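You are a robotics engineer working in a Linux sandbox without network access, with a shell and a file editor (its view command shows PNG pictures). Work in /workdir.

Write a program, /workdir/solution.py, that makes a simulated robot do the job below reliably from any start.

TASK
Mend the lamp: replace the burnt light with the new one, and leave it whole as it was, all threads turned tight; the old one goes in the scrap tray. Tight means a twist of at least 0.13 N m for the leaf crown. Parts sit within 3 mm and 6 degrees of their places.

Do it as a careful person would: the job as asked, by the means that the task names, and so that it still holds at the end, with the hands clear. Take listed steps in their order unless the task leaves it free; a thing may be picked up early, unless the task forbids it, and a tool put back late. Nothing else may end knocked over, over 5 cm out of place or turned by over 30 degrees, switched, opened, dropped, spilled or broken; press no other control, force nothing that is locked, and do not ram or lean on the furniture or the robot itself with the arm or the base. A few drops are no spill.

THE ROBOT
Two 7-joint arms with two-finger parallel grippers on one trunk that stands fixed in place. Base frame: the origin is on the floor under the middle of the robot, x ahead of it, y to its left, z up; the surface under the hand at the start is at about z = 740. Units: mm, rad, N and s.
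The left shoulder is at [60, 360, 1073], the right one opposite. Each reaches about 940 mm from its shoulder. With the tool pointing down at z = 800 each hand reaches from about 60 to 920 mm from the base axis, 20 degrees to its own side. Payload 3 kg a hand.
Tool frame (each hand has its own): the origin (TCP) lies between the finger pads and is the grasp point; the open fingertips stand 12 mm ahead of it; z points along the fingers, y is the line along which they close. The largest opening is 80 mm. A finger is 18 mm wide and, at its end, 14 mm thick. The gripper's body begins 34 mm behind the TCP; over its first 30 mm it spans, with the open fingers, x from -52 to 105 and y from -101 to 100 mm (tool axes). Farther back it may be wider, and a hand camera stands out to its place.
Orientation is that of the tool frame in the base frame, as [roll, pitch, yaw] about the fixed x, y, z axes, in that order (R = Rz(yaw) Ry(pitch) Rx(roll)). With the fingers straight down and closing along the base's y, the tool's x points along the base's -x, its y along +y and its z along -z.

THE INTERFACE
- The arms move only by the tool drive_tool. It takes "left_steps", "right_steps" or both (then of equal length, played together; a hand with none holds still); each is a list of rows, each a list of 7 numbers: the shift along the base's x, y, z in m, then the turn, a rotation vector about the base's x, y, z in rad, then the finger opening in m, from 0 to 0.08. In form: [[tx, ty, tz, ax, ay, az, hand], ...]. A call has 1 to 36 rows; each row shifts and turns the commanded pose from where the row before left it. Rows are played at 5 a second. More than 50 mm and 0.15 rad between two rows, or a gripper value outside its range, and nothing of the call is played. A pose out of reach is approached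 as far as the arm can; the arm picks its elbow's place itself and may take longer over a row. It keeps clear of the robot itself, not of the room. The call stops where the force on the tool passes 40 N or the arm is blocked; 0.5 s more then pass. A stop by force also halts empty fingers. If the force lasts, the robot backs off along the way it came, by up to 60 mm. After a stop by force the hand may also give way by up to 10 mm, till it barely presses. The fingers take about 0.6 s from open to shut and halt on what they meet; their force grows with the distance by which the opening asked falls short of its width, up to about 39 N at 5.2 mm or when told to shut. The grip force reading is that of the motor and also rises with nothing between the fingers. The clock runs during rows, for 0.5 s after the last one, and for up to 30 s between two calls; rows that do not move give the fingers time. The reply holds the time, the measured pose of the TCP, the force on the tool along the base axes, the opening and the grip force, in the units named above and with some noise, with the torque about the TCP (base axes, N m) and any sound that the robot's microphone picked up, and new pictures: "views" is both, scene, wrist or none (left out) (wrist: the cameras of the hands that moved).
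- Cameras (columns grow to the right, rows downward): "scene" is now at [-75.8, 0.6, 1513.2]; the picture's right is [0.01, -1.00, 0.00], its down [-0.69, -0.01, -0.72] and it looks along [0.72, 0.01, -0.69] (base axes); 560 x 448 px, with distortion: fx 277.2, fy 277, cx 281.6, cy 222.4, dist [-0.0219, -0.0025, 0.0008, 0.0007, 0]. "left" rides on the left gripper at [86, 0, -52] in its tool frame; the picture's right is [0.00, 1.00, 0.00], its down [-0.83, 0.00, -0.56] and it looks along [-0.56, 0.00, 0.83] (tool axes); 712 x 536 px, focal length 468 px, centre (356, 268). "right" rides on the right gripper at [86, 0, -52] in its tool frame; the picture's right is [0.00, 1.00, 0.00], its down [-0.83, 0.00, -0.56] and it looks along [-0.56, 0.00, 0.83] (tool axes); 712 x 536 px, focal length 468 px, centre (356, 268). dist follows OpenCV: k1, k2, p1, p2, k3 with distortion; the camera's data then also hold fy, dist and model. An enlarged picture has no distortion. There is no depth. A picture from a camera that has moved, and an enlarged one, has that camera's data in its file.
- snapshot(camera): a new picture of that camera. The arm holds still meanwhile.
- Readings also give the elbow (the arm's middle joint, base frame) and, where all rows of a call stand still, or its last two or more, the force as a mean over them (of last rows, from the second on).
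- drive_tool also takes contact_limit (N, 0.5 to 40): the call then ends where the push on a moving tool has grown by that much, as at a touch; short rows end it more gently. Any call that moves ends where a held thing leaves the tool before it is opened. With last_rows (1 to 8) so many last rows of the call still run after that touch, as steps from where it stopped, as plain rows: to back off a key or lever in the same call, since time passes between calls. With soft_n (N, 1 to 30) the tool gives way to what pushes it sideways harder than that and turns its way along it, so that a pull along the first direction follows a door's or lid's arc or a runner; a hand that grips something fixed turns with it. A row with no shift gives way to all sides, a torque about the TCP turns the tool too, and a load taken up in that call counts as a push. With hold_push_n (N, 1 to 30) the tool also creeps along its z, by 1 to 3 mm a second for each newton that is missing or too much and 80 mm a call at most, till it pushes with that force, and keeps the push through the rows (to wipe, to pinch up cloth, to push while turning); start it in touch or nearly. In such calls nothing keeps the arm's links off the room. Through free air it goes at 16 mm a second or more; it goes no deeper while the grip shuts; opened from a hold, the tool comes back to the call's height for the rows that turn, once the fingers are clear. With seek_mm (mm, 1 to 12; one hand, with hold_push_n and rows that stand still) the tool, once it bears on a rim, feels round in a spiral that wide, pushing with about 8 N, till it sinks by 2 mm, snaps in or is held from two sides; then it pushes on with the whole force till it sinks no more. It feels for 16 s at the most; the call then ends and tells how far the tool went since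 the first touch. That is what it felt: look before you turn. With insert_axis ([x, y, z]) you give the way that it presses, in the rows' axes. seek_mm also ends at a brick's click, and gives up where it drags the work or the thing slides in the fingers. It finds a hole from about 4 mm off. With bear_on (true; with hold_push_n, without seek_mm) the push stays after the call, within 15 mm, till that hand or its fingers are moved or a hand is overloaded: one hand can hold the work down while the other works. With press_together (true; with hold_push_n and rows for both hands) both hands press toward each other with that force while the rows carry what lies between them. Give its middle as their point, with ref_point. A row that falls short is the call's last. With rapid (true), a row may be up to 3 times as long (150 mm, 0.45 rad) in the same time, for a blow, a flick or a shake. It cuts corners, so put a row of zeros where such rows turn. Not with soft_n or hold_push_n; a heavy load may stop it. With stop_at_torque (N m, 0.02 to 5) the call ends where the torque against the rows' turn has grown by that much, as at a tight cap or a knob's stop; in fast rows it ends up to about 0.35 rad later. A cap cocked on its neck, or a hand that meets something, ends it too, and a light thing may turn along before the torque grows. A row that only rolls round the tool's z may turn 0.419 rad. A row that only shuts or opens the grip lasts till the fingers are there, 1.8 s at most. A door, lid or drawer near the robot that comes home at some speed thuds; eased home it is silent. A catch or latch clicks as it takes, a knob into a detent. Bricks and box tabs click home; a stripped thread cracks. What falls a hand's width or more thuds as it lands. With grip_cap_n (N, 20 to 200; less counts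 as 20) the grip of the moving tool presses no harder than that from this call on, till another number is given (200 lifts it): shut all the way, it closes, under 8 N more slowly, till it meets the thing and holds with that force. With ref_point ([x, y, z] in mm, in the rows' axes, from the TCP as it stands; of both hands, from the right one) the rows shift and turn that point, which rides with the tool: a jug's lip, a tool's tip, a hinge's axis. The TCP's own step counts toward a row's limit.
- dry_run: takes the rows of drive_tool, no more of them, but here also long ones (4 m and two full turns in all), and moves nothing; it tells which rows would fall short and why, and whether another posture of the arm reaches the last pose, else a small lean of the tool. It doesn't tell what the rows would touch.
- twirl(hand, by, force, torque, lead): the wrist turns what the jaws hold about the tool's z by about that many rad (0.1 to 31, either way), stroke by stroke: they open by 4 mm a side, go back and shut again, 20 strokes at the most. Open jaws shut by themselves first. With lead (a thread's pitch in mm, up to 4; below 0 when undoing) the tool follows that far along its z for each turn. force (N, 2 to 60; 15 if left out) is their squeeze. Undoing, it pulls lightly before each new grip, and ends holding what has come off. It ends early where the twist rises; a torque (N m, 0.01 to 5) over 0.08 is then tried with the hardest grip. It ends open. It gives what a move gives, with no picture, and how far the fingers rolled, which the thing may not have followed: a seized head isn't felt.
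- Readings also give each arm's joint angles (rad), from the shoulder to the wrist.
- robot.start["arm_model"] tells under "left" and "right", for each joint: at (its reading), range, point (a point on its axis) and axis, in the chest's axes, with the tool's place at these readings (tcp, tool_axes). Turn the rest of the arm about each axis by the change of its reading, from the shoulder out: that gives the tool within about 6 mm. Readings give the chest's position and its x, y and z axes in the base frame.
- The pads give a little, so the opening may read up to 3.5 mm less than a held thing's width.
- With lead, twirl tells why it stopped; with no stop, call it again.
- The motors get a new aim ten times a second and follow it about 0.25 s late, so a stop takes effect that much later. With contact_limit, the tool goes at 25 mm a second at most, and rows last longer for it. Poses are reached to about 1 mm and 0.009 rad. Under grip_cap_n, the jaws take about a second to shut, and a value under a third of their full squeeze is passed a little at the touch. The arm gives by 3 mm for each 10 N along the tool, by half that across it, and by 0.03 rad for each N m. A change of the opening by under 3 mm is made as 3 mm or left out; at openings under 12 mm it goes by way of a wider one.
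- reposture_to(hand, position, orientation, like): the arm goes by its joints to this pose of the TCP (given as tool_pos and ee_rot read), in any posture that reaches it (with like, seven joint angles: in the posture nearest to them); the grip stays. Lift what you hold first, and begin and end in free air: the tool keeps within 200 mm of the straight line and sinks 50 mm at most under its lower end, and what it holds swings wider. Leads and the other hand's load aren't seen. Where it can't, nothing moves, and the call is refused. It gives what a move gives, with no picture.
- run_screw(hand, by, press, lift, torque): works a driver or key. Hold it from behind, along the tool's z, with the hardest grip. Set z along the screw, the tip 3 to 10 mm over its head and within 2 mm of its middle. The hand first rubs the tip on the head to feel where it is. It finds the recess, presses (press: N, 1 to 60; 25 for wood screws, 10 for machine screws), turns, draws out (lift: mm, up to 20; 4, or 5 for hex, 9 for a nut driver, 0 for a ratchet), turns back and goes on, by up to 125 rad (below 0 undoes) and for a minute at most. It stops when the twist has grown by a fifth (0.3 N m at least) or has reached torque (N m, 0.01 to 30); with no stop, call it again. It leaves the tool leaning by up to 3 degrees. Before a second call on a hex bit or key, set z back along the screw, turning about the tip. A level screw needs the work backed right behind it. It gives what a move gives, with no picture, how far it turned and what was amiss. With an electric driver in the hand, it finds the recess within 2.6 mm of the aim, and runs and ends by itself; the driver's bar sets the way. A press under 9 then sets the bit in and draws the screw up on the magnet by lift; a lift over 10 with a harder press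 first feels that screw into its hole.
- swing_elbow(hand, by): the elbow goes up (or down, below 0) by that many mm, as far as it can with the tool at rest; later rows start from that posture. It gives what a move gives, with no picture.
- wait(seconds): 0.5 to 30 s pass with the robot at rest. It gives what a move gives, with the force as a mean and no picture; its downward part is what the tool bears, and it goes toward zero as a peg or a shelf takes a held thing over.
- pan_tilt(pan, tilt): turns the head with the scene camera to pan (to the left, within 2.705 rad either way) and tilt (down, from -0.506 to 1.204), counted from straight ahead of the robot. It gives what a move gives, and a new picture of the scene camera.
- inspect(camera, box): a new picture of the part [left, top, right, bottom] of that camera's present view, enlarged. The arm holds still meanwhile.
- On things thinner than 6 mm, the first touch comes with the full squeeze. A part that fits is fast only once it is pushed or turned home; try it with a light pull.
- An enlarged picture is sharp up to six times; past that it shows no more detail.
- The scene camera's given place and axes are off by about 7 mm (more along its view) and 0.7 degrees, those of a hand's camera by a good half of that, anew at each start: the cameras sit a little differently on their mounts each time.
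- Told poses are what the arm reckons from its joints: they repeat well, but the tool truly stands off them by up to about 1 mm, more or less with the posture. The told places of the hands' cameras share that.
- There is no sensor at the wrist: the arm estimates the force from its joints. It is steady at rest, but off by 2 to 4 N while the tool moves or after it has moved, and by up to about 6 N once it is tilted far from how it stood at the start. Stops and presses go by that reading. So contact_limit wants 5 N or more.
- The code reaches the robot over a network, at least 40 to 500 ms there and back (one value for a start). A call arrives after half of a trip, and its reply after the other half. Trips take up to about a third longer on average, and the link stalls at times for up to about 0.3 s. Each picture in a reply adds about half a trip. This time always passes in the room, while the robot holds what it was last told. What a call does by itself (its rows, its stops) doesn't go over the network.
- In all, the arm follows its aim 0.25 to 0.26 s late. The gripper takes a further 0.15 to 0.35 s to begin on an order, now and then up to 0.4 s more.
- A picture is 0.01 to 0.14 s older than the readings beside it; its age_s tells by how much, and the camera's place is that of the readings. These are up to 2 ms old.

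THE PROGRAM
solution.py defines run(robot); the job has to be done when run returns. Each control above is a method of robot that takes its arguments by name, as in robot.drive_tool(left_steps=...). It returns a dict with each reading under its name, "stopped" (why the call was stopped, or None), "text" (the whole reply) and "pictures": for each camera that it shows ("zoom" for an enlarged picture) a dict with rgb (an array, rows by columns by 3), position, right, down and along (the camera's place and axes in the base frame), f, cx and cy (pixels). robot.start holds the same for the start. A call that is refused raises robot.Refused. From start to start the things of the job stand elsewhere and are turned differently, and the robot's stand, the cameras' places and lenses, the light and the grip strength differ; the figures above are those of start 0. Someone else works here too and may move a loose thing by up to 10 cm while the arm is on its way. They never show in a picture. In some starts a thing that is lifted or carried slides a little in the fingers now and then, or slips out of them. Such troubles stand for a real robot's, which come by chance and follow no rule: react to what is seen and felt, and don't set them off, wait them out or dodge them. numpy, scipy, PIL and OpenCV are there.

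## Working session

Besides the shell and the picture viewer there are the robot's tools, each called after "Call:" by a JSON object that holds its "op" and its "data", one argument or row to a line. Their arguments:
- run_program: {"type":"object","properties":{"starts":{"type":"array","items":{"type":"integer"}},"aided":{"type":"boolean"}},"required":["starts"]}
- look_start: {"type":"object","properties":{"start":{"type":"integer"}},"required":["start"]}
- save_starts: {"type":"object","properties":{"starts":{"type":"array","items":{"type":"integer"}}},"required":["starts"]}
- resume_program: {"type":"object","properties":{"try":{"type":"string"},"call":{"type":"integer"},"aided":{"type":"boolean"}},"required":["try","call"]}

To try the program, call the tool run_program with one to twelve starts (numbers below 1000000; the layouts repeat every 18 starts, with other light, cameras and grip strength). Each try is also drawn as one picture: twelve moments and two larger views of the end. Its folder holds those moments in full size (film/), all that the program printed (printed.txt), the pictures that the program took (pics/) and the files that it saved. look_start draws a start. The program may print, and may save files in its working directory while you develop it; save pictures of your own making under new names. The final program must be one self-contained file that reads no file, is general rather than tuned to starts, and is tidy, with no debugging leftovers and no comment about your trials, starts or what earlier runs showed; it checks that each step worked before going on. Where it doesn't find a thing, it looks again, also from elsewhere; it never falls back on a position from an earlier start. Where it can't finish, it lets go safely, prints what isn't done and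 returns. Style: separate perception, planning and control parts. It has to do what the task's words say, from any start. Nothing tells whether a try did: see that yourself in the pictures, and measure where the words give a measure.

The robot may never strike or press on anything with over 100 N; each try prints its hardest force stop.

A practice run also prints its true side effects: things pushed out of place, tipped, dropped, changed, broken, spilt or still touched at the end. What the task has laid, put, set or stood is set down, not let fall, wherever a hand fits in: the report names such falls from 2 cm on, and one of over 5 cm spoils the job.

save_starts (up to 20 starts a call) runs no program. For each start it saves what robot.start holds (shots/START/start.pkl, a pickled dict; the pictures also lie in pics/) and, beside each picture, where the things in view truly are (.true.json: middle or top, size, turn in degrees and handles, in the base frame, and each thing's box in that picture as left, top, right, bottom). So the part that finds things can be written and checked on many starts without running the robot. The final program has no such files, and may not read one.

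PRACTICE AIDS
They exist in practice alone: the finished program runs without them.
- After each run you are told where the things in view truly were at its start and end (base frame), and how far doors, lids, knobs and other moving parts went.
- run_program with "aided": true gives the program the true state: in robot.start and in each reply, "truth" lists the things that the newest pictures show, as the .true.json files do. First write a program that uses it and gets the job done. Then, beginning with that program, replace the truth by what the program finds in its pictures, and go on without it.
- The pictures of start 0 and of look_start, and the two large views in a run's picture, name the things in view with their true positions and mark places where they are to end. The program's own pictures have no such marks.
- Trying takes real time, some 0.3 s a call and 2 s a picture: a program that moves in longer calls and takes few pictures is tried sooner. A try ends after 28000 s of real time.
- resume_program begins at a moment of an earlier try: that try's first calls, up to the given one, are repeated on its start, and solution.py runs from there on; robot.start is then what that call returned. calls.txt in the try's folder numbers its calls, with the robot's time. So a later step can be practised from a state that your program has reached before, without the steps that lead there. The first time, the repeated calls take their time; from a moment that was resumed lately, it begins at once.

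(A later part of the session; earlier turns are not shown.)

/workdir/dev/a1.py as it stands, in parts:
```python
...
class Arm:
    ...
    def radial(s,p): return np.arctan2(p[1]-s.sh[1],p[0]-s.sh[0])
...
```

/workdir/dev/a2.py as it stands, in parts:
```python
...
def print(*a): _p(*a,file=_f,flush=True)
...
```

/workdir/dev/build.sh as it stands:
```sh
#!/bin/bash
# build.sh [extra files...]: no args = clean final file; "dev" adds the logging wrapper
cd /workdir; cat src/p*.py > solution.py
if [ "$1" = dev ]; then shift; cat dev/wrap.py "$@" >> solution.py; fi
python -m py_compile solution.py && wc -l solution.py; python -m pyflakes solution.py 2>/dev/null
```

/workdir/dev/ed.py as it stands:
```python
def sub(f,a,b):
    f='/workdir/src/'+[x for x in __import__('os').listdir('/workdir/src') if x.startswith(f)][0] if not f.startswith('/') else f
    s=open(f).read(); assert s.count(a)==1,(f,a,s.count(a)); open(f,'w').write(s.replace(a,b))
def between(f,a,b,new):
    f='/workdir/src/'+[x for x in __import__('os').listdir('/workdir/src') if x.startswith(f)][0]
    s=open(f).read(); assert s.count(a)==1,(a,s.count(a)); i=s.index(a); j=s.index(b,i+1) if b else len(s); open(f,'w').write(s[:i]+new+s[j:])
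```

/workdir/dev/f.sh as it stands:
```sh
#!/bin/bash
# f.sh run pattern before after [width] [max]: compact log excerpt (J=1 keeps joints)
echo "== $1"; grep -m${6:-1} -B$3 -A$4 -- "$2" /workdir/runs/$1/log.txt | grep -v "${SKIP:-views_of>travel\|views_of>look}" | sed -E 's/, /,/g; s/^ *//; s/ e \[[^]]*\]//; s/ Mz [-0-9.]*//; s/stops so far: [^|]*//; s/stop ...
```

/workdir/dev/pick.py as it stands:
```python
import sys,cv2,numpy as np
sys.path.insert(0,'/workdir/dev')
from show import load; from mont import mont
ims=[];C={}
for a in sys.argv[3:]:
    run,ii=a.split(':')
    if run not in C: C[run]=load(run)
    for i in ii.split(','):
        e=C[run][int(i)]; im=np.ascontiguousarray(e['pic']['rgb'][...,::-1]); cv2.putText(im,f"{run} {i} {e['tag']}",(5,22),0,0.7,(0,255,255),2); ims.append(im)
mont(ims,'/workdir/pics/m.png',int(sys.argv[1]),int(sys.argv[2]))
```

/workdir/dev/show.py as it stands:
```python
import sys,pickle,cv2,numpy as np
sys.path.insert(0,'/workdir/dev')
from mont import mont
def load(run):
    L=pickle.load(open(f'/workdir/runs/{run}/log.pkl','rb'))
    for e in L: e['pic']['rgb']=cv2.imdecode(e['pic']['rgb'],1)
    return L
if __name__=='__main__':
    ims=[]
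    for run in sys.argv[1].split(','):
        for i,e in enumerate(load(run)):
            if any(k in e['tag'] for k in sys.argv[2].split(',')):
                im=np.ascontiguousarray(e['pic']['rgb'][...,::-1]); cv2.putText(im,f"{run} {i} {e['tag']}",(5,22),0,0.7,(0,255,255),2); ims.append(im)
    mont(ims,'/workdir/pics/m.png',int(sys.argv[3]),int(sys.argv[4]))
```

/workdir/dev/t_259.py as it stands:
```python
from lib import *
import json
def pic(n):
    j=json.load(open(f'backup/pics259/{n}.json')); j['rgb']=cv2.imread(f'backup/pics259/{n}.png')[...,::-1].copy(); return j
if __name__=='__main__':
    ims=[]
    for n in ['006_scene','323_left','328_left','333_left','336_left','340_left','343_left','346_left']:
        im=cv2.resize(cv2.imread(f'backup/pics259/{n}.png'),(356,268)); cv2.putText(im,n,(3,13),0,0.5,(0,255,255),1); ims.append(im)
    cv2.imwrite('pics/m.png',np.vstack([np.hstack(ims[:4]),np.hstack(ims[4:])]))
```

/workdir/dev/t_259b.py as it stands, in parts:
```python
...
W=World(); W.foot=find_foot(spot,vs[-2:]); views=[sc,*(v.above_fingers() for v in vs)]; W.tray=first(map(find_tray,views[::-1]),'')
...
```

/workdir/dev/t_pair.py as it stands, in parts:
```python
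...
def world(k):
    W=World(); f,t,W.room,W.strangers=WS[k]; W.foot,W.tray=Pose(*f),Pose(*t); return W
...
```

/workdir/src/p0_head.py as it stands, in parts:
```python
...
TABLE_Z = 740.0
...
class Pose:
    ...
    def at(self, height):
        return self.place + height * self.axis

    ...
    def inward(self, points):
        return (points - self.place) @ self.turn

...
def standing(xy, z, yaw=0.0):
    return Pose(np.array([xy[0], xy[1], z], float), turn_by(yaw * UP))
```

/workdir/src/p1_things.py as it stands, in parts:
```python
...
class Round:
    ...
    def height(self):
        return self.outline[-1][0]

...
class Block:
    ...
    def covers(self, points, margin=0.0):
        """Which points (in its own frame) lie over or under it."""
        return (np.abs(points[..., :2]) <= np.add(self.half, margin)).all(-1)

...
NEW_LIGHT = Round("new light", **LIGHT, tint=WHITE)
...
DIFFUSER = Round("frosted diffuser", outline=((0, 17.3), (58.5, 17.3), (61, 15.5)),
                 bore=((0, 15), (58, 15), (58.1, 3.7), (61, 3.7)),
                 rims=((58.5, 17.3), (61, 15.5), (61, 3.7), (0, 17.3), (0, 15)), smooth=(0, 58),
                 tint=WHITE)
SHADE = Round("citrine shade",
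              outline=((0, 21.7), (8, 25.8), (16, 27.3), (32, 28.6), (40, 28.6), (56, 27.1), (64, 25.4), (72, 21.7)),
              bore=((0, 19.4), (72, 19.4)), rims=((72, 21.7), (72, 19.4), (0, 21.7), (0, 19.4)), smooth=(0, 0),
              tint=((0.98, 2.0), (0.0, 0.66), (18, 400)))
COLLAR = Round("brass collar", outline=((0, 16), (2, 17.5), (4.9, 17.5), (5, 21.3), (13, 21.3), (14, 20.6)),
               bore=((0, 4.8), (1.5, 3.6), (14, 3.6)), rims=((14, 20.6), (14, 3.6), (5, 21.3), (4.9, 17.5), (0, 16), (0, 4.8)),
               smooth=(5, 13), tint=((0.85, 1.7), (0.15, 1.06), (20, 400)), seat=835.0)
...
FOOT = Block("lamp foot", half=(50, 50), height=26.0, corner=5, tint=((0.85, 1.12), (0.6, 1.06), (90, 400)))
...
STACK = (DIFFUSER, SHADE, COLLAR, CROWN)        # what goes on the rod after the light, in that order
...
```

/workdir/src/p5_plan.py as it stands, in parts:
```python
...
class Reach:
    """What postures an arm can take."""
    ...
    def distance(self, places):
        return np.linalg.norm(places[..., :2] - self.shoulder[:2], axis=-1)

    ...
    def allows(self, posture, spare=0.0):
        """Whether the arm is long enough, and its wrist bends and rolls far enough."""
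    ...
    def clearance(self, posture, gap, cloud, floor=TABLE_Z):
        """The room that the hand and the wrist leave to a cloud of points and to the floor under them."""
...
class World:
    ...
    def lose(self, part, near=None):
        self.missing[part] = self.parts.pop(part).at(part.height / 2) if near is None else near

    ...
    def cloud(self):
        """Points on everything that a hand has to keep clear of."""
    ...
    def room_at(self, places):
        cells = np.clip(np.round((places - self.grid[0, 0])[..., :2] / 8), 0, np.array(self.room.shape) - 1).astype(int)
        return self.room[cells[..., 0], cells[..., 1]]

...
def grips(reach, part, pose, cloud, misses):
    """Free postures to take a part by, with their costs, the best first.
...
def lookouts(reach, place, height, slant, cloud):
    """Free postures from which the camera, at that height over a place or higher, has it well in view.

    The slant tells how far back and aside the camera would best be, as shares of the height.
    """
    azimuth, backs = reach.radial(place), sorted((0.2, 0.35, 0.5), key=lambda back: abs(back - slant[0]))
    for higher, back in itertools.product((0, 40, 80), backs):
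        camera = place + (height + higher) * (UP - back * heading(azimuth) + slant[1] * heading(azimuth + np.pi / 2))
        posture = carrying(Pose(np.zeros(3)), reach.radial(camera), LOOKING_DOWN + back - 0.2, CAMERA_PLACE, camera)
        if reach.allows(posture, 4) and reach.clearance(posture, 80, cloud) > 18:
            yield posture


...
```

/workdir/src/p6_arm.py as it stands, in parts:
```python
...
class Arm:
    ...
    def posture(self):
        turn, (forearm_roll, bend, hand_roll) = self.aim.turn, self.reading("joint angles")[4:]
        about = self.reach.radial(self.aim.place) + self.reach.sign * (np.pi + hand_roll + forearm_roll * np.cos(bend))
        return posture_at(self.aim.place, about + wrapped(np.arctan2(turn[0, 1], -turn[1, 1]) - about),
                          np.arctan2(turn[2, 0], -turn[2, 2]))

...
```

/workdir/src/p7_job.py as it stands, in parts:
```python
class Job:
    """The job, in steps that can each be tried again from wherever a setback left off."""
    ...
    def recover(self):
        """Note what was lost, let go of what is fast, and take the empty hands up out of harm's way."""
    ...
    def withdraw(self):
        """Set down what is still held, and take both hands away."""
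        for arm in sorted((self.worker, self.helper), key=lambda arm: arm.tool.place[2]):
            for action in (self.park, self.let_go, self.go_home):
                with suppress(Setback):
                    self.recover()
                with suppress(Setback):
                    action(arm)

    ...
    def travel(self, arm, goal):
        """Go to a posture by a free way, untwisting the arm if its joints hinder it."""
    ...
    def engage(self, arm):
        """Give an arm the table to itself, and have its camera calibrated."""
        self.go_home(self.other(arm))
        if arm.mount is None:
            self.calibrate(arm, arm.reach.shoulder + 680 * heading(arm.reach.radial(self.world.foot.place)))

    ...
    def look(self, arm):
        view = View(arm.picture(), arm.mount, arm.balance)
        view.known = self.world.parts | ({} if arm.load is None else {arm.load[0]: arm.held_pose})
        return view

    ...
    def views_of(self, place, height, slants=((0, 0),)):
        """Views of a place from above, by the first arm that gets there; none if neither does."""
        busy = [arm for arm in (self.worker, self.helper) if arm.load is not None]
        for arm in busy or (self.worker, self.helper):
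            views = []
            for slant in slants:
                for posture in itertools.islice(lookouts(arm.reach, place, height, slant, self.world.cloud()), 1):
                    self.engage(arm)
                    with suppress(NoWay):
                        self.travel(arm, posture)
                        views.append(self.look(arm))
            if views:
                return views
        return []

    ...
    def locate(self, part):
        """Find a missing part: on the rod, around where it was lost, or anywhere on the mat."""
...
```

View /workdir/pics/m.png

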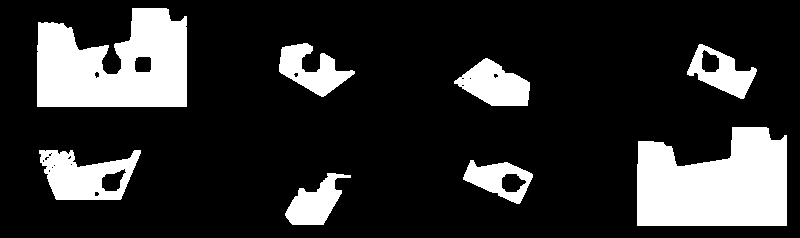

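```bash
cd /workdir/dev; python - <<'E'
from ed import *
sub('p5','''    The slant tells how far back and aside the camera would best be, as shares of the height.
    """
    azimuth, backs = reach.radial(place), sorted((0.2, 0.35, 0.5), key=lambda back: abs(back - slant[0]))
    for higher, back in itertools.product((0, 40, 80), backs):
''','''    The slant tells how far back and aside the camera would best be, as shares of the height. Near the shoulder,
    where the wrist doesn't bend that far, the camera looks from beyond the place.
    """
    azimuth, backs = reach.radial(place), sorted((0.2, 0.35, 0.5), key=lambda back: abs(back - slant[0]))
    rises, other_home = (0, 40, 80), reach.home[:2] * [1, -1]
    for higher, back in [*itertools.product(rises, backs), *itertools.product(rises, (0, -0.2, -0.4))]:
''')
sub('p5','''        if reach.allows(posture, 4) and reach.clearance(posture, 80, cloud) > 18:
''','''        if reach.allows(posture, 4) and np.hypot(*posture[:2] - other_home) > 250 and reach.clearance(posture, 80, cloud) > 18:
''')
sub('p7','''            for action in (self.park, self.let_go, self.go_home):''','''            for action in [self.park, self.let_go] + [self.go_home] * 3:''')
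E
cd ..; cat > dev/t_blind.py <<'E'
from t_259b import *
W.parts={NEW_LIGHT:W.rod,DIFFUSER:W.rod,SHADE:W.rod}; C=W.cloud(); RS=[Reach('left'),Reach('right')]
print('views (first arm with wide; n close) | grips on a standing collar')
for x in range(980,330,-40):
    a=b=''
    for y in range(600,-601,-40):
        pl=np.array([x,y,740.])
        if W.room_at(pl)==0 or FOOT.covers(W.foot.inward(pl),30): a+='  '; b+=' '; continue
        has=lambda r,h,s: next(lookouts(r,pl,h,s,C),None) is not None
        w=[k for k,r in zip('LR',RS) if has(r,320,(0,0))]; n=[sum(has(r,190,s) for s in((0.5,-.35),(0,.35))) for r in RS]
        a+=(w or '.')[0]+str(n[0] or n[1])
        p=standing(pl,740); W.parts[COLLAR]=p; c=W.cloud(); del W.parts[COLLAR]
        b+='.LRB'[sum(k*(r.distance(pl)<980 and next(grips(r,COLLAR,p,c,[]),None) is not None) for k,r in zip((1,2),RS))] if (y//40+x//40)%2==0 else '-'
    print(x,a,'|',b,flush=True)
E
time timeout 560 python dev/t_blind.py
```

```text
[1.   1.07 1.09] [-4.16 -4.    1.55 -0.01 -0.   -0.  ]
views (first arm with wide; n close) | grips on a standing collar
980   L2L2L1L1L1L1L1                      L1L2L2L2R2R2R2R2R2R2R2   |  .-.-.-.           .-.-.-.-.-. 
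940   L2L2L2L1L1L1L1                      L1L1L1L2L2L2R2R2R2R2R2   |  -L-L-.-           -.-R-R-R-R- 
900   L2L2L2L2L2L2L2                      L1L1L1L1L2L2L2R2R2R2R2   |  L-L-L-.           .-R-R-R-R-R 
860   L2L2L2L2L2L2L2              L2L2L2L2L2L2L2L2L2L2L2L2R2R2R2   |  -L-L-L-       -.-.-R-R-R-R-R- 
820 L2L2L2L2L2L2L2L2L2L2L2L2L2L2L2L2L2L2L2L2L2L2L2L2L2L2L2L2R2R2   | -L-L-L-L-.-.-.-.-R-R-R-R-R-R-R 
780 L2L2L2L2L2L2L2L2L2L2L2L2L2L2L2L2L2L2L2L2L2L2L2L2L2L2L2L2L2R2   | L-L-L-L-L-L-B-B-B-B-R-R-R-R-R- 
740 L2L2L2L2L2L2L2L2L2L2L2L2L2        L2L2L2L2L2L2L2L2L1L1L2L2R2   | -L-L-L-L-L-B-    B-B-R-R-R-R-R 
700 L2L2L2L2L2L2L2L2L2L2L2L2L2        L2L2L2L2L2L2L2L2L1L1L1R2R2   | L-L-L-L-L-B-B    -B-B-R-R-R-R- 
660 L2L2L2L2L2L2L2L2L2L2L2L2L2        L2L2L2L2L2L2L2L1L1L1R1R1R2   | -L-L-L-L-B-B-    B-B-B-R-R-R-R 
620 L2L2L2L2L2L2L2L2L2L2L2L2L2        L2L2L2L2L2L2L1L1L1L1R1R1R2   | L-L-L-L-B-B-B    -B-B-B-R-R-R- 
580 L2L2L2L2L2L2L2L2L2L2L2L2L2L2L2L2L2L2L2L2L2L2L2L1L1L1R1R1R2R2   | -L-L-L-B-B-B-B-B-B-B-B-B-R-R-R 
540 L2L2L2L2L2L2L2L2L2L2L2L2L2L2L2L2L2L2L2L2L2L2L2L1L1L1R1R2R2R2   | L-L-L-B-B-B-B-B-B-B-B-B-B-R-R- 
500 L2L2L2L2L2L2L2L2L2L2L2L2L2L2L2L2L2L2L2L2L2L2L2L1L1L1R1R2R2R2   | -L-L-B-B-B-B-B-B-B-B-B-B-B-R-R 
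460 L2L2L2L2L2L2L2L2L2L2L2L2L2L2L2L2L2L2L2L2L2L2L2L1L1L1L2R2R2R2   | L-L-B-B-B-B-B-B-B-B-B-B-B-B-R- 
420 L2L2L2L2L2L2L2L2L2L2L2L2L2L2L2L2L2L2L2L2L2L2L2L2L1L1L2R2R2R2   | -L-L-B-B-B-B-B-B-B-B-B-B-B-R-R 
380 L2L2L2L0L0L0L2L2L2L2L2L2L2L2L2L2L2L2L2L2L2L2L2L2L2L0L0R0R2R2   | L-L-B-B-B-B-B-B-B-B-B-B-B-B-R- 
340                                                                |                                
real	0m43.689s
user	0m43.232s
sys	0m0.406s
```

```bash
cd /workdir/dev; python - <<'E'
from ed import *
sub('p5','(0, -0.2, -0.4))]','(0, -0.2, -0.4, -0.6))]')
sub('p7','''        """Views of a place from above, by the first arm that gets there; none if neither does."""
        busy = [arm for arm in (self.worker, self.helper) if arm.load is not None]
        for arm in busy or (self.worker, self.helper):
            views = []
            for slant in slants:
                for posture in itertools.islice(lookouts(arm.reach, place, height, slant, self.world.cloud()), 1):
                    self.engage(arm)
                    with suppress(NoWay):
                        self.travel(arm, posture)
                        views.append(self.look(arm))
''','''        """Views of a place from above, by the arm that can take the most of them; none if neither gets there."""
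        arms, cloud = (self.worker, self.helper), self.world.cloud()
        plans = {arm: [posture for slant in slants for posture in itertools.islice(lookouts(arm.reach, place, height, slant, cloud), 1)]
                 for arm in [arm for arm in arms if arm.load is not None] or arms}
        for arm in sorted(plans, key=lambda arm: -len(plans[arm])):
            views = []
            for posture in plans[arm]:
                self.engage(arm)
                with suppress(NoWay):
                    self.travel(arm, posture)
                    views.append(self.look(arm))
''')
sub('p7','''        plans = {arm: [posture for slant in slants for posture in itertools.islice(lookouts(arm.reach, place, height, slant, cloud), 1)]
''','''        plans = {arm: [posture for slant in slants
                       for posture in itertools.islice(lookouts(arm.reach, place, height, slant, cloud), 1)]
''')
E
cd ..; cat > dev/forget.py <<'E'


# ---- development only: park parts close to the robot and forget them, to practise the search there ----
_spots=parking_spots; _G={}
def parking_spots(world,part,reaches,near,reserved):
    if not _G: _G['rng']=np.random.default_rng(int(_JOB[0].worker.first_picture['rgb'].sum())); _G['done']=set()
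    good=_spots(world,part,reaches,near,reserved)
    if part in _G['done'] or part not in STACK: return good
    out=[]
    for _ in range(300):
        s=np.array([_G['rng'].uniform(400,520),_G['rng'].uniform(-330,480),TABLE_Z])
        others=[p.place for p in world.parts.values()]+[world.tray.place]
        if world.room_at(s)>40 and min(np.hypot(*(s-o)[:2]) for o in others)>150: out.append(s)
    return np.array(out[:6]+list(good))
_take=Job.take_off
def _forgetting(self,part):
    _take(self,part)
    if part not in _G['done']:
        _G['done'].add(part); was=self.world.parts[part]; self.world.lose(part); self.world.missing[part]=was.place+[*_G['rng'].uniform(-50,50,2),0]
        self.recover(); self.locate(part); now=self.world.parts[part]
        print('REFOUND',part.name.split()[1],was.place[:2].round().tolist(),round(float(np.linalg.norm(now.at(part.height/2)-was.at(part.height/2))),1),round(np.degrees(now.tilt)))
Job.take_off=_forgetting
E
dev/build.sh dev dev/forget.py; timeout 500 python dev/t_blind.py | tail -8
```

```text
2068 solution.py
620 L2L2L2L2L2L2L2L2L2L2L2L2L2        L2L2L2L2L2L2L1L1L1L1R1R1R2   | L-L-L-L-B-B-B    -B-B-B-R-R-R- 
580 L2L2L2L2L2L2L2L2L2L2L2L2L2L2L2L2L2L2L2L2L2L2L2L1L1L1R1R1R2R2   | -L-L-L-B-B-B-B-B-B-B-B-B-R-R-R 
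540 L2L2L2L2L2L2L2L2L2L2L2L2L2L2L2L2L2L2L2L2L2L2L2L1L1L1R1R2R2R2   | L-L-L-B-B-B-B-B-B-B-B-B-B-R-R- 
500 L2L2L2L2L2L2L2L2L2L2L2L2L2L2L2L2L2L2L2L2L2L2L2L1L1L1R1R2R2R2   | -L-L-B-B-B-B-B-B-B-B-B-B-B-R-R 
460 L2L2L2L2L2L2L2L2L2L2L2L2L2L2L2L2L2L2L2L2L2L2L2L1L1L1L2R2R2R2   | L-L-B-B-B-B-B-B-B-B-B-B-B-B-R- 
420 L2L2L2L2L2L2L2L2L2L2L2L2L2L2L2L2L2L2L2L2L2L2L2L2L1L1L2R2R2R2   | -L-L-B-B-B-B-B-B-B-B-B-B-B-R-R 
380 L2L2L2L2L2L2L2L2L2L2L2L2L2L2L2L2L2L2L2L2L2L2L2L2L2L2L2R2R2R2   | L-L-B-B-B-B-B-B-B-B-B-B-B-B-R- 
340                                                                |                                
```

Call:
{"op": "run_program", "data": {
  "starts": [265,266,267,268,269,270,271,272,273,274,275,276]
}}

```text
start 265: the program ran to its end; ended at 861 s after 448 calls; force stops 0; side effects: none; picture: runs/038_start265/film.png
truly, at the start (base frame, mm): citrine shade middle [635.0, 160.0, 804.0], turned -90.0 degrees; brass collar middle [635.0, 160.0, 842.0], turned -90.0 degrees; new light middle [687.0, 60.0, 748.0], turned 112.0 degrees; leaf crown middle [635.0, 160.0, 871.0], turned -90.0 degrees; scrap tray top [508.0, 22.0, 744.0], turned 142.0 degrees; scrap tray middle [508.0, 22.0, 751.0], turned 142.0 degrees; marble lamp foot middle [635.0, 160.0, 800.0], turned -90.0 degrees; pineapple lamp leaflet middle [907.0, 211.0, 873.0], turned -84.0 degrees
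truly, at the end (base frame, mm): citrine shade middle [635.0, 161.0, 804.0], turned -90.0 degrees; brass collar middle [635.0, 160.0, 842.0], turned -94.0 degrees; leaf crown middle [635.0, 160.0, 871.0], turned -34.0 degrees; burnt light middle [509.0, 23.0, 752.0], turned 47.0 degrees; scrap tray top [508.0, 22.0, 744.0], turned 142.0 degrees
168 REFOUND crown [451.0, -136.0] 9.1 14; 220 REFOUND collar [470.0, 168.0] 0.1 0; 311 REFOUND shade [500.0, -312.0] 0.3 0; 373 REFOUND diffuser [634.0, 333.0] 0.2 0; 654 leaf crown has slid too far in the fingers; 854 done: the lamp is mended;

start 266: the program ran to its end; ended at 831 s after 497 calls; force stops 0; side effects: none; picture: runs/038_start266/film.png
truly, at the start (base frame, mm): citrine shade middle [785.0, 60.0, 804.0], turned -90.0 degrees; brass collar middle [785.0, 60.0, 842.0], turned -90.0 degrees; new light middle [659.0, -77.0, 748.0], turned 96.0 degrees; leaf crown middle [785.0, 60.0, 871.0], turned -90.0 degrees; scrap tray top [775.0, -190.0, 744.0], turned -90.0 degrees; marble lamp foot middle [785.0, 60.0, 800.0], turned -90.0 degrees; scrap tray middle [775.0, -190.0, 751.0], turned -90.0 degrees
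truly, at the end (base frame, mm): citrine shade middle [784.0, 61.0, 804.0], turned -91.0 degrees; brass collar middle [785.0, 61.0, 842.0], turned -92.0 degrees; leaf crown middle [785.0, 60.0, 871.0], turned 12.0 degrees; burnt light middle [785.0, -189.0, 752.0], turned -16.0 degrees; scrap tray top [775.0, -190.0, 744.0], turned -90.0 degrees
151 REFOUND crown [501.0, 419.0] 1.6 0; 203 REFOUND collar [493.0, 233.0] 0.5 0; 259 REFOUND shade [507.0, 19.0] 0.6 0; 309 REFOUND diffuser [487.0, -159.0] 0.5 0; 825 done: the lamp is mended;

start 267: the program ran to its end; ended at 1020 s after 487 calls; force stops 0; side effects: none; picture: runs/038_start267/film.png
truly, at the start (base frame, mm): citrine shade middle [785.0, 160.0, 804.0], turned -90.0 degrees; brass collar middle [785.0, 160.0, 842.0], turned -90.0 degrees; new light middle [656.0, 30.0, 748.0], turned 108.0 degrees; leaf crown middle [785.0, 160.0, 871.0], turned -90.0 degrees; scrap tray top [824.0, -50.0, 744.0], turned 124.0 degrees; scrap tray middle [824.0, -50.0, 751.0], turned 124.0 degrees
truly, at the end (base frame, mm): citrine shade middle [785.0, 159.0, 804.0], turned -92.0 degrees; brass collar middle [785.0, 159.0, 842.0], turned -92.0 degrees; leaf crown middle [785.0, 160.0, 871.0], turned -40.0 degrees; burnt light middle [824.0, -52.0, 752.0], turned -23.0 degrees; scrap tray top [825.0, -51.0, 744.0], turned 124.0 degrees
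188 REFOUND crown [496.0, -140.0] 9.5 13; 250 REFOUND collar [509.0, 321.0] 0.5 0; 322 REFOUND shade [484.0, 46.0] 0.3 0; 424 REFOUND diffuser [499.0, -323.0] 1.3 0; 768 leaf crown has slid too far in the fingers; 1012 done: the lamp is mended;

start 268: the program ran to its end; ended at 882 s after 434 calls; force stops 0; side effects: none; picture: runs/038_start268/film.png
truly, at the start (base frame, mm): citrine shade middle [785.0, 160.0, 804.0], turned -90.0 degrees; brass collar middle [785.0, 160.0, 842.0], turned -90.0 degrees; new light middle [664.0, 30.0, 748.0], turned -27.0 degrees; leaf crown middle [785.0, 160.0, 871.0], turned -90.0 degrees; scrap tray top [775.0, -90.0, 744.0], turned -90.0 degrees; scrap tray middle [775.0, -90.0, 751.0], turned -90.0 degrees
truly, at the end (base frame, mm): citrine shade middle [786.0, 160.0, 804.0], turned -90.0 degrees; brass collar middle [785.0, 160.0, 842.0], turned -91.0 degrees; leaf crown middle [785.0, 160.0, 871.0], turned 24.0 degrees; burnt light middle [775.0, -90.0, 752.0], turned -26.0 degrees; scrap tray top [775.0, -90.0, 744.0], turned -90.0 degrees
179 REFOUND crown [516.0, 361.0] 0.4 0; 234 REFOUND collar [515.0, -106.0] 0.9 0; 330 REFOUND shade [512.0, -324.0] 0.8 0; 398 REFOUND diffuser [706.0, 308.0] 0.9 0; 683 leaf crown isn't where it was; 876 done: the lamp is mended;

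start 269: the program ran to its end; ended at 889 s after 578 calls; force stops 0; side effects: none; picture: runs/038_start269/film.png
truly, at the start (base frame, mm): citrine shade middle [685.0, 110.0, 804.0], turned -90.0 degrees; brass collar middle [685.0, 110.0, 842.0], turned -90.0 degrees; new light middle [667.0, -126.0, 748.0], turned -78.0 degrees; leaf crown middle [685.0, 110.0, 871.0], turned -90.0 degrees; scrap tray top [750.0, -18.0, 744.0], turned -11.0 degrees; scrap tray middle [750.0, -18.0, 751.0], turned -11.0 degrees; marble lamp foot middle [685.0, 110.0, 800.0], turned -90.0 degrees
truly, at the end (base frame, mm): citrine shade middle [685.0, 109.0, 804.0], turned -89.0 degrees; brass collar middle [685.0, 109.0, 842.0], turned -90.0 degrees; leaf crown middle [685.0, 110.0, 871.0], turned -105.0 degrees; burnt light middle [750.0, -18.0, 752.0], turned 58.0 degrees; scrap tray top [750.0, -18.0, 744.0], turned -11.0 degrees
150 REFOUND crown [511.0, 156.0] 8.5 11; 192 REFOUND collar [457.0, -1.0] 0.4 0; 246 REFOUND shade [497.0, 447.0] 1.1 0; 300 REFOUND diffuser [451.0, -208.0] 0.3 0; 720 leaf crown doesn't go down the rod; 883 done: the lamp is mended;

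start 270: the program ran to its end; ended at 1394 s after 722 calls; force stops 0; side effects: pine diffuser on the floor; picture: runs/038_start270/film.png
truly, at the start (base frame, mm): citrine shade middle [735.0, 210.0, 804.0], turned -90.0 degrees; brass collar middle [735.0, 210.0, 842.0], turned -90.0 degrees; new light middle [622.0, 158.0, 748.0], turned 0.0 degrees; leaf crown middle [735.0, 210.0, 871.0], turned -90.0 degrees; scrap tray top [725.0, -40.0, 744.0], turned -90.0 degrees; scrap tray middle [725.0, -40.0, 751.0], turned -90.0 degrees; marble lamp foot middle [735.0, 210.0, 800.0], turned -90.0 degrees
truly, at the end (base frame, mm): citrine shade middle [452.0, 193.0, 776.0], turned -101.0 degrees; brass collar middle [448.0, -97.0, 747.0], turned -126.0 degrees; new light middle [622.0, 158.0, 748.0], turned 0.0 degrees; burnt light middle [735.0, 209.0, 776.0], turned -90.0 degrees; scrap tray top [725.0, -40.0, 744.0], turned -90.0 degrees
155 REFOUND crown [464.0, 382.0] 0.6 0; 210 REFOUND collar [448.0, -97.0] 0.6 0; 274 REFOUND shade [453.0, 193.0] 0.6 0; 293 frosted diffuser isn't where it was; 547 frosted diffuser isn't to be seen; 772 frosted diffuser isn't to be seen; 778 left arm fell short; 782 left arm fell short; 1379 not done: take off the frosted diffuser; put the burnt light;

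start 271: the program ran to its end; ended at 708 s after 396 calls; force stops 0; side effects: none; picture: runs/038_start271/film.png
truly, at the start (base frame, mm): citrine shade middle [635.0, 10.0, 804.0], turned -90.0 degrees; brass collar middle [635.0, 10.0, 842.0], turned -90.0 degrees; new light middle [669.0, -133.0, 748.0], turned 95.0 degrees; leaf crown middle [635.0, 10.0, 871.0], turned -90.0 degrees; scrap tray top [625.0, -240.0, 744.0], turned -90.0 degrees; scrap tray middle [625.0, -240.0, 751.0], turned -90.0 degrees; marble lamp foot middle [635.0, 10.0, 800.0], turned -90.0 degrees
truly, at the end (base frame, mm): citrine shade middle [636.0, 9.0, 804.0], turned -89.0 degrees; brass collar middle [635.0, 9.0, 842.0], turned -89.0 degrees; leaf crown middle [635.0, 10.0, 871.0], turned 20.0 degrees; burnt light middle [625.0, -241.0, 752.0], turned -97.0 degrees; scrap tray top [625.0, -241.0, 744.0], turned -90.0 degrees
150 REFOUND crown [445.0, 357.0] 0.7 0; 197 REFOUND collar [420.0, 90.0] 0.3 0; 252 REFOUND shade [428.0, -148.0] 0.8 0; 305 REFOUND diffuser [405.0, -327.0] 0.6 0; 702 done: the lamp is mended;

start 272: the program ran to its end; ended at 757 s after 422 calls; force stops 0; side effects: none; picture: runs/038_start272/film.png
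truly, at the start (base frame, mm): citrine shade middle [685.0, 110.0, 804.0], turned -90.0 degrees; brass collar middle [685.0, 110.0, 842.0], turned -90.0 degrees; new light middle [752.0, -86.0, 748.0], turned 58.0 degrees; leaf crown middle [685.0, 110.0, 871.0], turned -90.0 degrees; scrap tray top [644.0, -128.0, 744.0], turned 126.0 degrees; scrap tray middle [644.0, -128.0, 751.0], turned 126.0 degrees
truly, at the end (base frame, mm): citrine shade middle [685.0, 109.0, 804.0], turned -90.0 degrees; brass collar middle [685.0, 109.0, 842.0], turned -89.0 degrees; leaf crown middle [685.0, 110.0, 871.0], turned 17.0 degrees; burnt light middle [645.0, -128.0, 752.0], turned 47.0 degrees; scrap tray top [644.0, -128.0, 744.0], turned 126.0 degrees
172 REFOUND crown [480.0, -261.0] 1.1 0; 237 REFOUND collar [500.0, 369.0] 0.5 0; 292 REFOUND shade [469.0, 137.0] 0.5 0; 343 REFOUND diffuser [415.0, -90.0] 1.0 0; 751 done: the lamp is mended;

start 273: the program ran to its end; ended at 1008 s after 526 calls; force stops 1, the hardest at 40 N; side effects: none; picture: runs/038_start273/film.png
truly, at the start (base frame, mm): citrine shade middle [785.0, 10.0, 804.0], turned -90.0 degrees; brass collar middle [785.0, 10.0, 842.0], turned -90.0 degrees; new light middle [649.0, -52.0, 748.0], turned 151.0 degrees; leaf crown middle [785.0, 10.0, 871.0], turned -90.0 degrees; scrap tray top [761.0, -230.0, 744.0], turned -56.0 degrees; scrap tray middle [761.0, -230.0, 751.0], turned -56.0 degrees
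truly, at the end (base frame, mm): citrine shade middle [785.0, 9.0, 804.0], turned -84.0 degrees; brass collar middle [785.0, 10.0, 842.0], turned -91.0 degrees; leaf crown middle [785.0, 10.0, 871.0], turned 72.0 degrees; burnt light middle [760.0, -228.0, 752.0], turned -1.0 degrees; scrap tray top [761.0, -228.0, 744.0], turned -56.0 degrees
129 leaf crown slipped out of the hand; 245 REFOUND crown [478.0, -308.0] 0.9 0; 309 REFOUND collar [510.0, -142.0] 0.3 0; 398 REFOUND shade [489.0, 205.0] 56.6 0; 456 REFOUND diffuser [658.0, 116.0] 0.5 0; 521 burnt light didn't come out; 1001 done: the lamp is mended;

start 274: the program ran to its end; ended at 959 s after 487 calls; force stops 0; side effects: none; picture: runs/038_start274/film.png
truly, at the start (base frame, mm): citrine shade middle [785.0, 160.0, 804.0], turned -90.0 degrees; brass collar middle [785.0, 160.0, 842.0], turned -90.0 degrees; new light middle [645.0, 48.0, 748.0], turned 108.0 degrees; leaf crown middle [785.0, 160.0, 871.0], turned -90.0 degrees; scrap tray top [775.0, -90.0, 744.0], turned -90.0 degrees; scrap tray middle [775.0, -90.0, 751.0], turned -90.0 degrees; marble lamp foot middle [785.0, 160.0, 800.0], turned -90.0 degrees
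truly, at the end (base frame, mm): citrine shade middle [784.0, 160.0, 804.0], turned -90.0 degrees; brass collar middle [785.0, 159.0, 842.0], turned -92.0 degrees; leaf crown middle [785.0, 160.0, 871.0], turned -10.0 degrees; burnt light middle [775.0, -91.0, 752.0], turned -21.0 degrees; scrap tray top [775.0, -91.0, 744.0], turned -90.0 degrees
174 REFOUND crown [486.0, 73.0] 7.6 10; 229 REFOUND collar [504.0, -97.0] 1.0 0; 322 REFOUND shade [512.0, -304.0] 47.9 0; 390 REFOUND diffuser [634.0, 236.0] 0.8 0; 695 leaf crown isn't where it was; 728 leaf crown has moved; 759 leaf crown has moved; 952 done: the lamp is mended;

start 275: the program ran to its end; ended at 782 s after 452 calls; force stops 0; side effects: none; picture: runs/038_start275/film.png
truly, at the start (base frame, mm): citrine shade middle [735.0, 110.0, 804.0], turned -90.0 degrees; brass collar middle [735.0, 110.0, 842.0], turned -90.0 degrees; new light middle [754.0, -18.0, 748.0], turned 24.0 degrees; leaf crown middle [735.0, 110.0, 871.0], turned -90.0 degrees; scrap tray top [725.0, -140.0, 744.0], turned -90.0 degrees; scrap tray middle [725.0, -140.0, 751.0], turned -90.0 degrees; marble lamp foot middle [735.0, 110.0, 800.0], turned -90.0 degrees
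truly, at the end (base frame, mm): citrine shade middle [735.0, 109.0, 804.0], turned -96.0 degrees; brass collar middle [735.0, 109.0, 842.0], turned -92.0 degrees; leaf crown middle [735.0, 110.0, 871.0], turned 77.0 degrees; burnt light middle [726.0, -140.0, 752.0], turned -23.0 degrees; scrap tray top [726.0, -140.0, 744.0], turned -90.0 degrees
121 leaf crown slipped out of the hand; 184 REFOUND crown [461.0, -150.0] 1.7 0; 229 REFOUND collar [454.0, 146.0] 0.8 0; 288 REFOUND shade [467.0, -316.0] 1.0 0; 349 REFOUND diffuser [658.0, 260.0] 0.5 0; 531 citrine shade slipped out of the hand; 776 done: the lamp is mended;

start 276: the program ran to its end; ended at 795 s after 402 calls; force stops 0; side effects: none; picture: runs/038_start276/film.png
truly, at the start (base frame, mm): citrine shade middle [635.0, 160.0, 804.0], turned -90.0 degrees; brass collar middle [635.0, 160.0, 842.0], turned -90.0 degrees; new light middle [523.0, 114.0, 748.0], turned 66.0 degrees; leaf crown middle [635.0, 160.0, 871.0], turned -90.0 degrees; scrap tray top [519.0, -16.0, 744.0], turned -107.0 degrees; marble lamp foot middle [635.0, 160.0, 800.0], turned -90.0 degrees; scrap tray middle [519.0, -16.0, 751.0], turned -107.0 degrees
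truly, at the end (base frame, mm): citrine shade middle [635.0, 160.0, 804.0], turned -90.0 degrees; brass collar middle [634.0, 160.0, 842.0], turned -90.0 degrees; leaf crown middle [635.0, 160.0, 871.0], turned 17.0 degrees; burnt light middle [519.0, -16.0, 752.0], turned 4.0 degrees; scrap tray top [519.0, -16.0, 744.0], turned -107.0 degrees
172 REFOUND crown [492.0, -284.0] 0.5 0; 225 REFOUND collar [508.0, 362.0] 0.3 0; 287 REFOUND shade [409.0, -134.0] 0.5 0; 356 REFOUND diffuser [635.0, 332.0] 0.7 0; 789 done: the lamp is mended;
```

```bash
cd /workdir; dev/f.sh 038_start270 "diffuser isn't where" 20 3 170; SKIP=zzz J=1 dev/f.sh 038_start270 "PRINT setback: the left arm fell" 5 4 260 2; dev/f.sh 038_start273 "didn't come out" 24 24 200
```

```text
== 038_start270
#152 249 l release>ease [455.3,187.6,800.9] -0.41 -0.105 F [-1.3,-0.1,-1.3] g 53.7 
#153 250 l release>set_opening [455.3,187.6,800.9] -0.41 -0.105 F [-1.6,-0.3,-1.5] g 74.7 
#154 252 l park>set_down [455.5,188.0,851.3] -0.41 -0.105 F [-2.5,-0.1,-1.7] g 74.7 
#155 PIC 28 take_off>park>set_down>look
SEE find_again citrine shade [452.5,192.5,739.9] tilt 0.3 ag [0.71] 0.1s
#156 254 l recover>set_opening [455.5,187.9,851.2] -0.41 -0.105 F [-2.5,-0.1,-1.7] g 79.6 
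#157 257 l recover>feel [455.5,187.9,914.5] -0.41 -0.105 F [-1.1,0.1,-1.3] g 79.6 
SEE find_part citrine shade [452.5,192.9,739.8] tilt 0.0 ag [0.59] 10.6s
SEE find_part citrine shade [451.8,192.4,739.9] tilt 0.0 ag [0.78] 14.9s
PRINT REFOUND shade [453.0,193.0] 0.6 0
#167 290 l close_in>set_opening [467.1,246.8,876.5] -0.26 0.017 F [-1.3,0.1,0.0] g 52.6 
#169 293 l close_in>travel [734.2,209.2,884.5] -0.21 0.599 F [0.9,-1.9,-0.1] g 52.6 
#170 PIC 32 take_off>pick>close_in>look
SEE find_again frosted diffuser None ag [0.16] 0.2s
PRINT setback: the frosted diffuser isn't where it was
#171 295 l recover>set_opening [734.0,209.1,884.2] -0.2 0.599 F [1.2,-1.6,0.6] g 79.6 
#172 297 l recover>feel [733.8,209.4,915.5] -0.21 0.599 F [0.7,-1.7,0.3] g 79.6 
== 038_start270
#404 PIC 101 locate>seek>views_of>look
SEE find_part frosted diffuser None ag [] 0.1s
PRINT setback: the frosted diffuser isn't to be seen
#406 777 l views_of>travel [671.9,272.7,904.5] -0.13 0.629 F [1.3,-2.5,-0.3] g 79.6  Q [-2.854,-0.394,2.869,2.286,-0.703,-0.206,-2.473]
#407 778 l views_of>travel [671.9,272.9,904.6] -0.13 0.629 F [1.3,-2.5,-0.4] g 79.6 SHORT(row 1: joint 1,3 at its end ; short by 4.0 mm and 0.035 rad) Q [-2.854,-0.394,2.869,2.286,-0.703,-0.206,-2.473]
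PRINT setback: the left arm fell short
#408 780 l recover>feel [670.4,271.9,914.0] -0.13 0.64 F [0.5,-1.8,0.1] g 79.6  Q [-2.845,-0.375,2.845,2.279,-0.808,-0.206,-2.372]
#410 781 l views_of>travel [671.5,272.3,904.6] -0.13 0.632 F [0.7,-1.0,0.4] g 79.6  Q [-2.85,-0.4,2.847,2.269,-0.81,-0.213,-2.367]
#411 782 l views_of>travel [671.5,272.4,904.7] -0.13 0.632 F [0.6,-1.0,0.4] g 79.6 SHORT(row 1: joint 1,3 at its end ; short by 5.0 mm and 0.035 rad) Q [-2.85,-0.4,2.847,2.269,-0.81,-0.211,-2.367]
PRINT setback: the left arm fell short
#412 784 l recover>feel [671.5,272.5,914.8] -0.13 0.64 F [1.0,-1.0,1.3] g 79.6  Q [-2.861,-0.375,2.859,2.274,-0.822,-0.201,-2.363]
#414 788 l go_home>travel [400.7,500.2,1090.0] 1.19 -0.003 F [-1.6,-1.2,-1.1] g 79.6  Q [-2.51,0.915,2.297,2.534,-0.646,1.365,-1.768]
#416 792 l travel>untwist [570.4,617.1,1020.3] 1.2 0.62 F [1.0,1.2,0.7] g 79.6  Q [-2.119,-0.035,1.688,2.325,-0.873,0.51,-1.653]
#417 795 l untwist>untwist [533.9,597.0,1020.3] 1.2 0.002 F [-1.6,-0.4,-0.3] g 79.6  Q [-1.227,0.007,0.764,2.201,-0.01,0.937,-2.396]
== 038_start273
#255 474 l close_in>travel [672.8,128.9,944.1] -1.92 0.033 F [0.1,1.2,-1.3] g 46.1 
#256 476 l close_in>travel [785.2,13.3,883.3] -1.75 0.715 F [1.1,2.4,-0.7] g 46.1 
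#257 PIC 53 scrap>pick>pull_light>close_in>look
SEE find_again burnt light [784.3,10.0,767.9] tilt 0.0 ag [0.63] 0.1s
#258 478 l pull_light>close_in [785.3,13.2,883.8] -1.75 0.718 F [0.7,2.6,-0.1] g 46.1 
#259 483 l close_in>feel [785.1,13.2,785.1] -1.75 0.718 F [1.3,3.1,0.2] g 46.1 
#260 484 l grasp>set_opening [785.3,13.3,785.4] -1.75 0.715 F [2.3,2.0,-0.2] g 26.3 
#262 492 r pick>pull_light [732.4,-16.4,790.0] 1.45 0.794 F [0.9,-3.2,2.4] g 79.9 
#263 494 r pull_light>feel [733.1,-17.1,784.3] 1.45 0.794 F [-2.3,-3.4,2.4] g 79.9 row 6: TOUCHQ [0.243,0.97,0.188,1.454,1.073,0.634,1.147] [354.1,-271.1,1185.0]
#264 495 r pull_light>feel [732.9,-17.1,784.1] 1.45 0.796 F [-1.7,-3.4,2.3] g 79.9 row 3: TOUCHQ [0.241,0.969,0.192,1.457,1.077,0.628,1.138] [354.1,-271.1,1185.0]
#265 499 r pull_light>bear_down [736.6,-16.4,782.2] 1.45 0.806 F [-1.2,-1.6,23.6] g 79.9 right_still pressing with: 24
#266 500 l pull_light>strain [785.2,13.4,785.3] -1.76 0.717 F [6.7,0.9,-2.1] g 26.3 right_still pressing with: 24
#267 502 l pull_light>strain [785.2,13.4,785.4] -1.76 0.717 F [9.1,0.0,-5.5] g 26.3 right_still pressing with: 24
#268 503 l pull_light>strain [785.2,13.4,785.4] -1.76 0.716 F [10.1,-0.4,-7.5] g 26.3 right_still pressing with: 24
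#269 504 l pull_light>strain [785.2,13.6,785.4] -1.76 0.716 F [12.8,-0.6,-11.5] g 26.3 right_still pressing with: 24
#270 506 l pull_light>strain [785.2,13.6,785.4] -1.76 0.714 F [3.2,2.2,-0.7] g 26.3 | row 2: the force on the tool passed its limit at 40 N (the readings are from
#271 507 l pull_light>tug [785.0,13.5,785.6] -1.76 0.714 F [5.7,0.8,-7.5] g 26.3 
#272 508 l pull_light>tug [785.2,13.6,785.3] -1.76 0.715 F [4.4,1.7,-0.5] g 26.3 
#273 509 l pick>pull_light [785.2,13.6,785.3] -1.76 0.721 F [3.4,3.6,-1.0] g 26.3 
#274 510 l release>ease [785.2,13.6,785.3] -1.76 0.723 F [3.8,3.1,-0.9] g 26.3 
#275 511 l release>set_opening [784.8,12.7,785.5] -1.75 0.721 F [1.1,2.2,-0.3] g 46.4 
#276 512 r pull_light>rise_off [736.8,-16.6,788.1] 1.45 0.806 F [-1.5,-2.3,0.3] g 79.9 
#277 514 r pick>pull_light [728.9,-85.5,847.7] 1.45 0.806 F [-0.3,-3.9,0.2] g 79.9 
#279 521 r go_home>travel [400.4,-499.2,1090.2] -1.17 0.003 F [-0.3,-2.4,-0.3] g 79.9 
PRINT setback: the burnt light didn't come out
#280 523 l recover>set_opening [785.1,13.3,785.6] -1.75 0.721 F [0.3,1.6,-0.6] g 76.3 
#281 529 l recover>feel [785.0,12.8,915.3] -1.75 0.719 F [1.8,1.8,-1.3] g 76.3 
#282 530 l close_in>set_opening [784.9,12.7,915.1] -1.75 0.721 F [1.8,1.7,-1.4] g 46.4 
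#284 532 l close_in>travel [784.3,13.2,883.5] -1.65 0.721 F [0.5,1.1,-0.3] g 46.4 
#285 PIC 54 scrap>pick>pull_light>close_in>look
SEE find_again burnt light [783.8,10.2,767.9] tilt 0.0 ag [0.65] 0.1s
#286 533 l pull_light>close_in [784.2,13.1,883.7] -1.65 0.721 F [0.4,1.0,-0.1] g 46.4 
#287 538 l close_in>feel [784.7,12.8,785.9] -1.65 0.721 F [0.8,2.0,0.9] g 46.4 
#288 539 l grasp>set_opening [784.7,12.9,785.8] -1.65 0.721 F [0.8,1.8,0.7] g 26.6 
#290 547 r pick>pull_light [735.6,-21.6,790.5] 1.55 0.809 F [0.9,-2.3,1.4] g 79.9 
#291 549 r pull_light>feel [736.5,-21.5,782.3] 1.55 0.811 F [0.9,-3.0,3.7] g 79.9 | row 7: TOUCHQ [0.202,0.997,0.215,1.417,1.014,0.688,1.065] [359.1,-280.1,1177.0]
#292 551 r pull_light>feel [735.9,-21.5,782.1] 1.55 0.812 F [1.2,-2.7,3.0] g 79.9 | row 4: TOUCHQ [0.201,0.997,0.218,1.421,1.018,0.684,1.058] [359.1,-281.1,1177.1]
#293 555 r pull_light>bear_down [740.0,-21.2,780.7] 1.55 0.809 F [-0.8,-2.1,24.6] g 79.9 right_still pressing with: 24 | 
#294 556 l pull_light>strain [784.6,12.9,785.8] -1.65 0.719 F [4.0,1.9,-1.2] g 26.6 right_still pressing with: 24 | 
#295 557 l pull_light>strain [784.6,12.9,785.8] -1.65 0.719 F [5.7,1.2,-4.7] g 26.6 right_still pressing with: 24 | 
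#296 559 l pull_light>strain [784.6,12.9,785.8] -1.65 0.719 F [6.8,1.0,-6.6] g 26.6 right_still pressing with: 24 | 
#297 560 l pull_light>strain [784.6,13.0,785.8] -1.65 0.719 F [8.9,0.3,-10.1] g 26.6 right_still pressing with: 24 | 
#298 561 l pull_light>strain [784.6,13.0,785.8] -1.65 0.719 F [10.5,-0.3,-11.9] g 26.6 right_still pressing with: 24 | 
#299 563 l pull_light>strain [784.5,13.0,785.8] -1.65 0.719 F [12.7,-0.9,-15.7] g 26.6 right_still pressing with: 24 | 
#300 564 l pull_light>strain [783.9,12.7,796.1] -1.65 0.721 F [0.1,1.8,0.0] g 26.6 right_still pressing with: 24 | heard: pop | 
#301 565 l pull_light>tug [784.2,12.8,801.2] -1.65 0.721 F [0.4,2.2,-0.7] g 26.6 right_still pressing with: 24 | 
#302 566 r pull_light>rise_off [737.5,-21.3,781.3] 1.56 0.808 F [-0.6,-1.5,14.2] g 79.9 
#303 568 r pull_light>rise_off [736.3,-21.5,782.0] 1.56 0.804 F [0.3,-2.1,4.6] g 79.9 
#304 569 r pull_light>rise_off [736.0,-21.8,786.2] 1.56 0.804 F [-1.3,-2.6,-1.2] g 79.9 
```

```bash
cd /workdir; grep "^#270" runs/038_start273/log.txt | cut -c1-420; dev/f.sh 038_start270 "^#152" 26 0 190; python dev/pick.py 3 440 038_start270:24,25,26,27,28,32; ls -la pics/m.png
```

```text
#270 506 l pull_light>strain [785.2, 13.6, 785.4] -1.76 0.714 e [-0.1, 0.6, -7.3] F [3.2, 2.2, -0.7] Mz 0.06 g 26.3 stops so far: 1, the hardest at 40 N | stopped in row 2 (right hand): the force on the tool passed its limit at 40 N (the readings are from Q [0.19, 1.292, 0.264, 0.845, 0.543, 1.031, 1.353] [376.0, 277.1, 1083.1]
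== 038_start270
SEE find_part brass collar [448.4,-97.7,740.5] tilt 0.0 ag [0.89] 2.9s
PRINT REFOUND collar [448.0,-97.0] 0.6 0
#132 215 l close_in>set_opening [446.4,1.2,837.5] -0.74 0.617 F [-0.6,-2.4,1.7] g 74.7 
#134 218 l close_in>travel [735.9,209.2,884.2] -0.21 0.297 F [-1.4,0.3,0.6] g 74.7 
#135 PIC 24 take_off>pick>close_in>look
SEE find_again citrine shade [735.8,209.4,767.9] tilt 0.1 ag [0.73] 0.2s
#136 220 l pick>close_in [735.7,209.1,884.2] -0.21 0.297 F [-1.4,0.2,0.6] g 74.7 
#137 223 l close_in>feel [735.2,208.5,828.0] -0.21 0.297 F [1.1,-1.2,0.9] g 74.7 
#138 225 l close_in>centre [735.2,209.7,827.9] -0.21 0.297 F [0.6,-1.9,0.7] g 74.7 
#139 226 l close_in>centre [734.3,208.6,828.1] -0.21 0.297 F [1.5,-0.6,1.2] g 74.7 
#140 228 l grasp>set_opening [734.4,208.6,828.2] -0.21 0.297 F [1.5,-0.6,1.4] g 53.9 
#141 PIC 25 take_off>pick>look_in_hand>look
SEE pose_in_hand citrine shade [735.6,208.6,768.0] tilt 0.7 ag [0.69] 1.1s
#142 231 l carry>lift [735.4,209.8,828.4] -0.21 0.297 F [1.4,-0.8,-1.1] g 53.9 
#143 236 l lift>feel [736.0,209.7,931.8] -0.21 0.29 F [-0.6,0.4,-1.9] g 53.9 
#144 PIC 26 take_off>park>carry>lift>look_in_hand>look
SEE pose_in_hand citrine shade [736.4,209.8,872.2] tilt 1.0 ag [0.64] 1.3s
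SEE sight_foot lamp foot [735.2,208.6,740.0] tilt 0.0 ag [] 0.1s
#146 240 l carry>travel [494.9,54.3,839.4] -0.61 0.305 F [-1.7,-1.1,-2.1] g 53.7 
#147 PIC 27 take_off>park>carry>look_in_hand>look
SEE pose_in_hand citrine shade [512.2,45.0,781.6] tilt 23.5 ag [0.73] 1.1s
#149 244 l set_down>travel [455.3,187.8,815.4] -0.41 -0.105 F [-0.5,1.3,-3.1] g 53.7 
#150 247 l set_down>feel [455.2,187.5,800.9] -0.41 -0.105 F [-1.5,-0.2,-1.7] g 53.7 row 10: TOUCHQ [0.494,0.278,-0.073,2.543,0.016,0.428,-3.142] [209.1,287.0,1353.9]
#151 248 l set_down>feel [455.3,187.6,800.9] -0.41 -0.105 F [-1.6,0.1,-0.8] g 53.7 row 3: TOUCHQ [0.492,0.278,-0.073,2.543,0.014,0.426,-3.142] [209.1,287.0,1353.9]
#152 249 l release>ease [455.3,187.6,800.9] -0.41 -0.105 F [-1.3,-0.1,-1.3] g 53.7 
-rw-r--r-- 1 agent agent 1240511 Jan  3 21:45 pics/m.png
```

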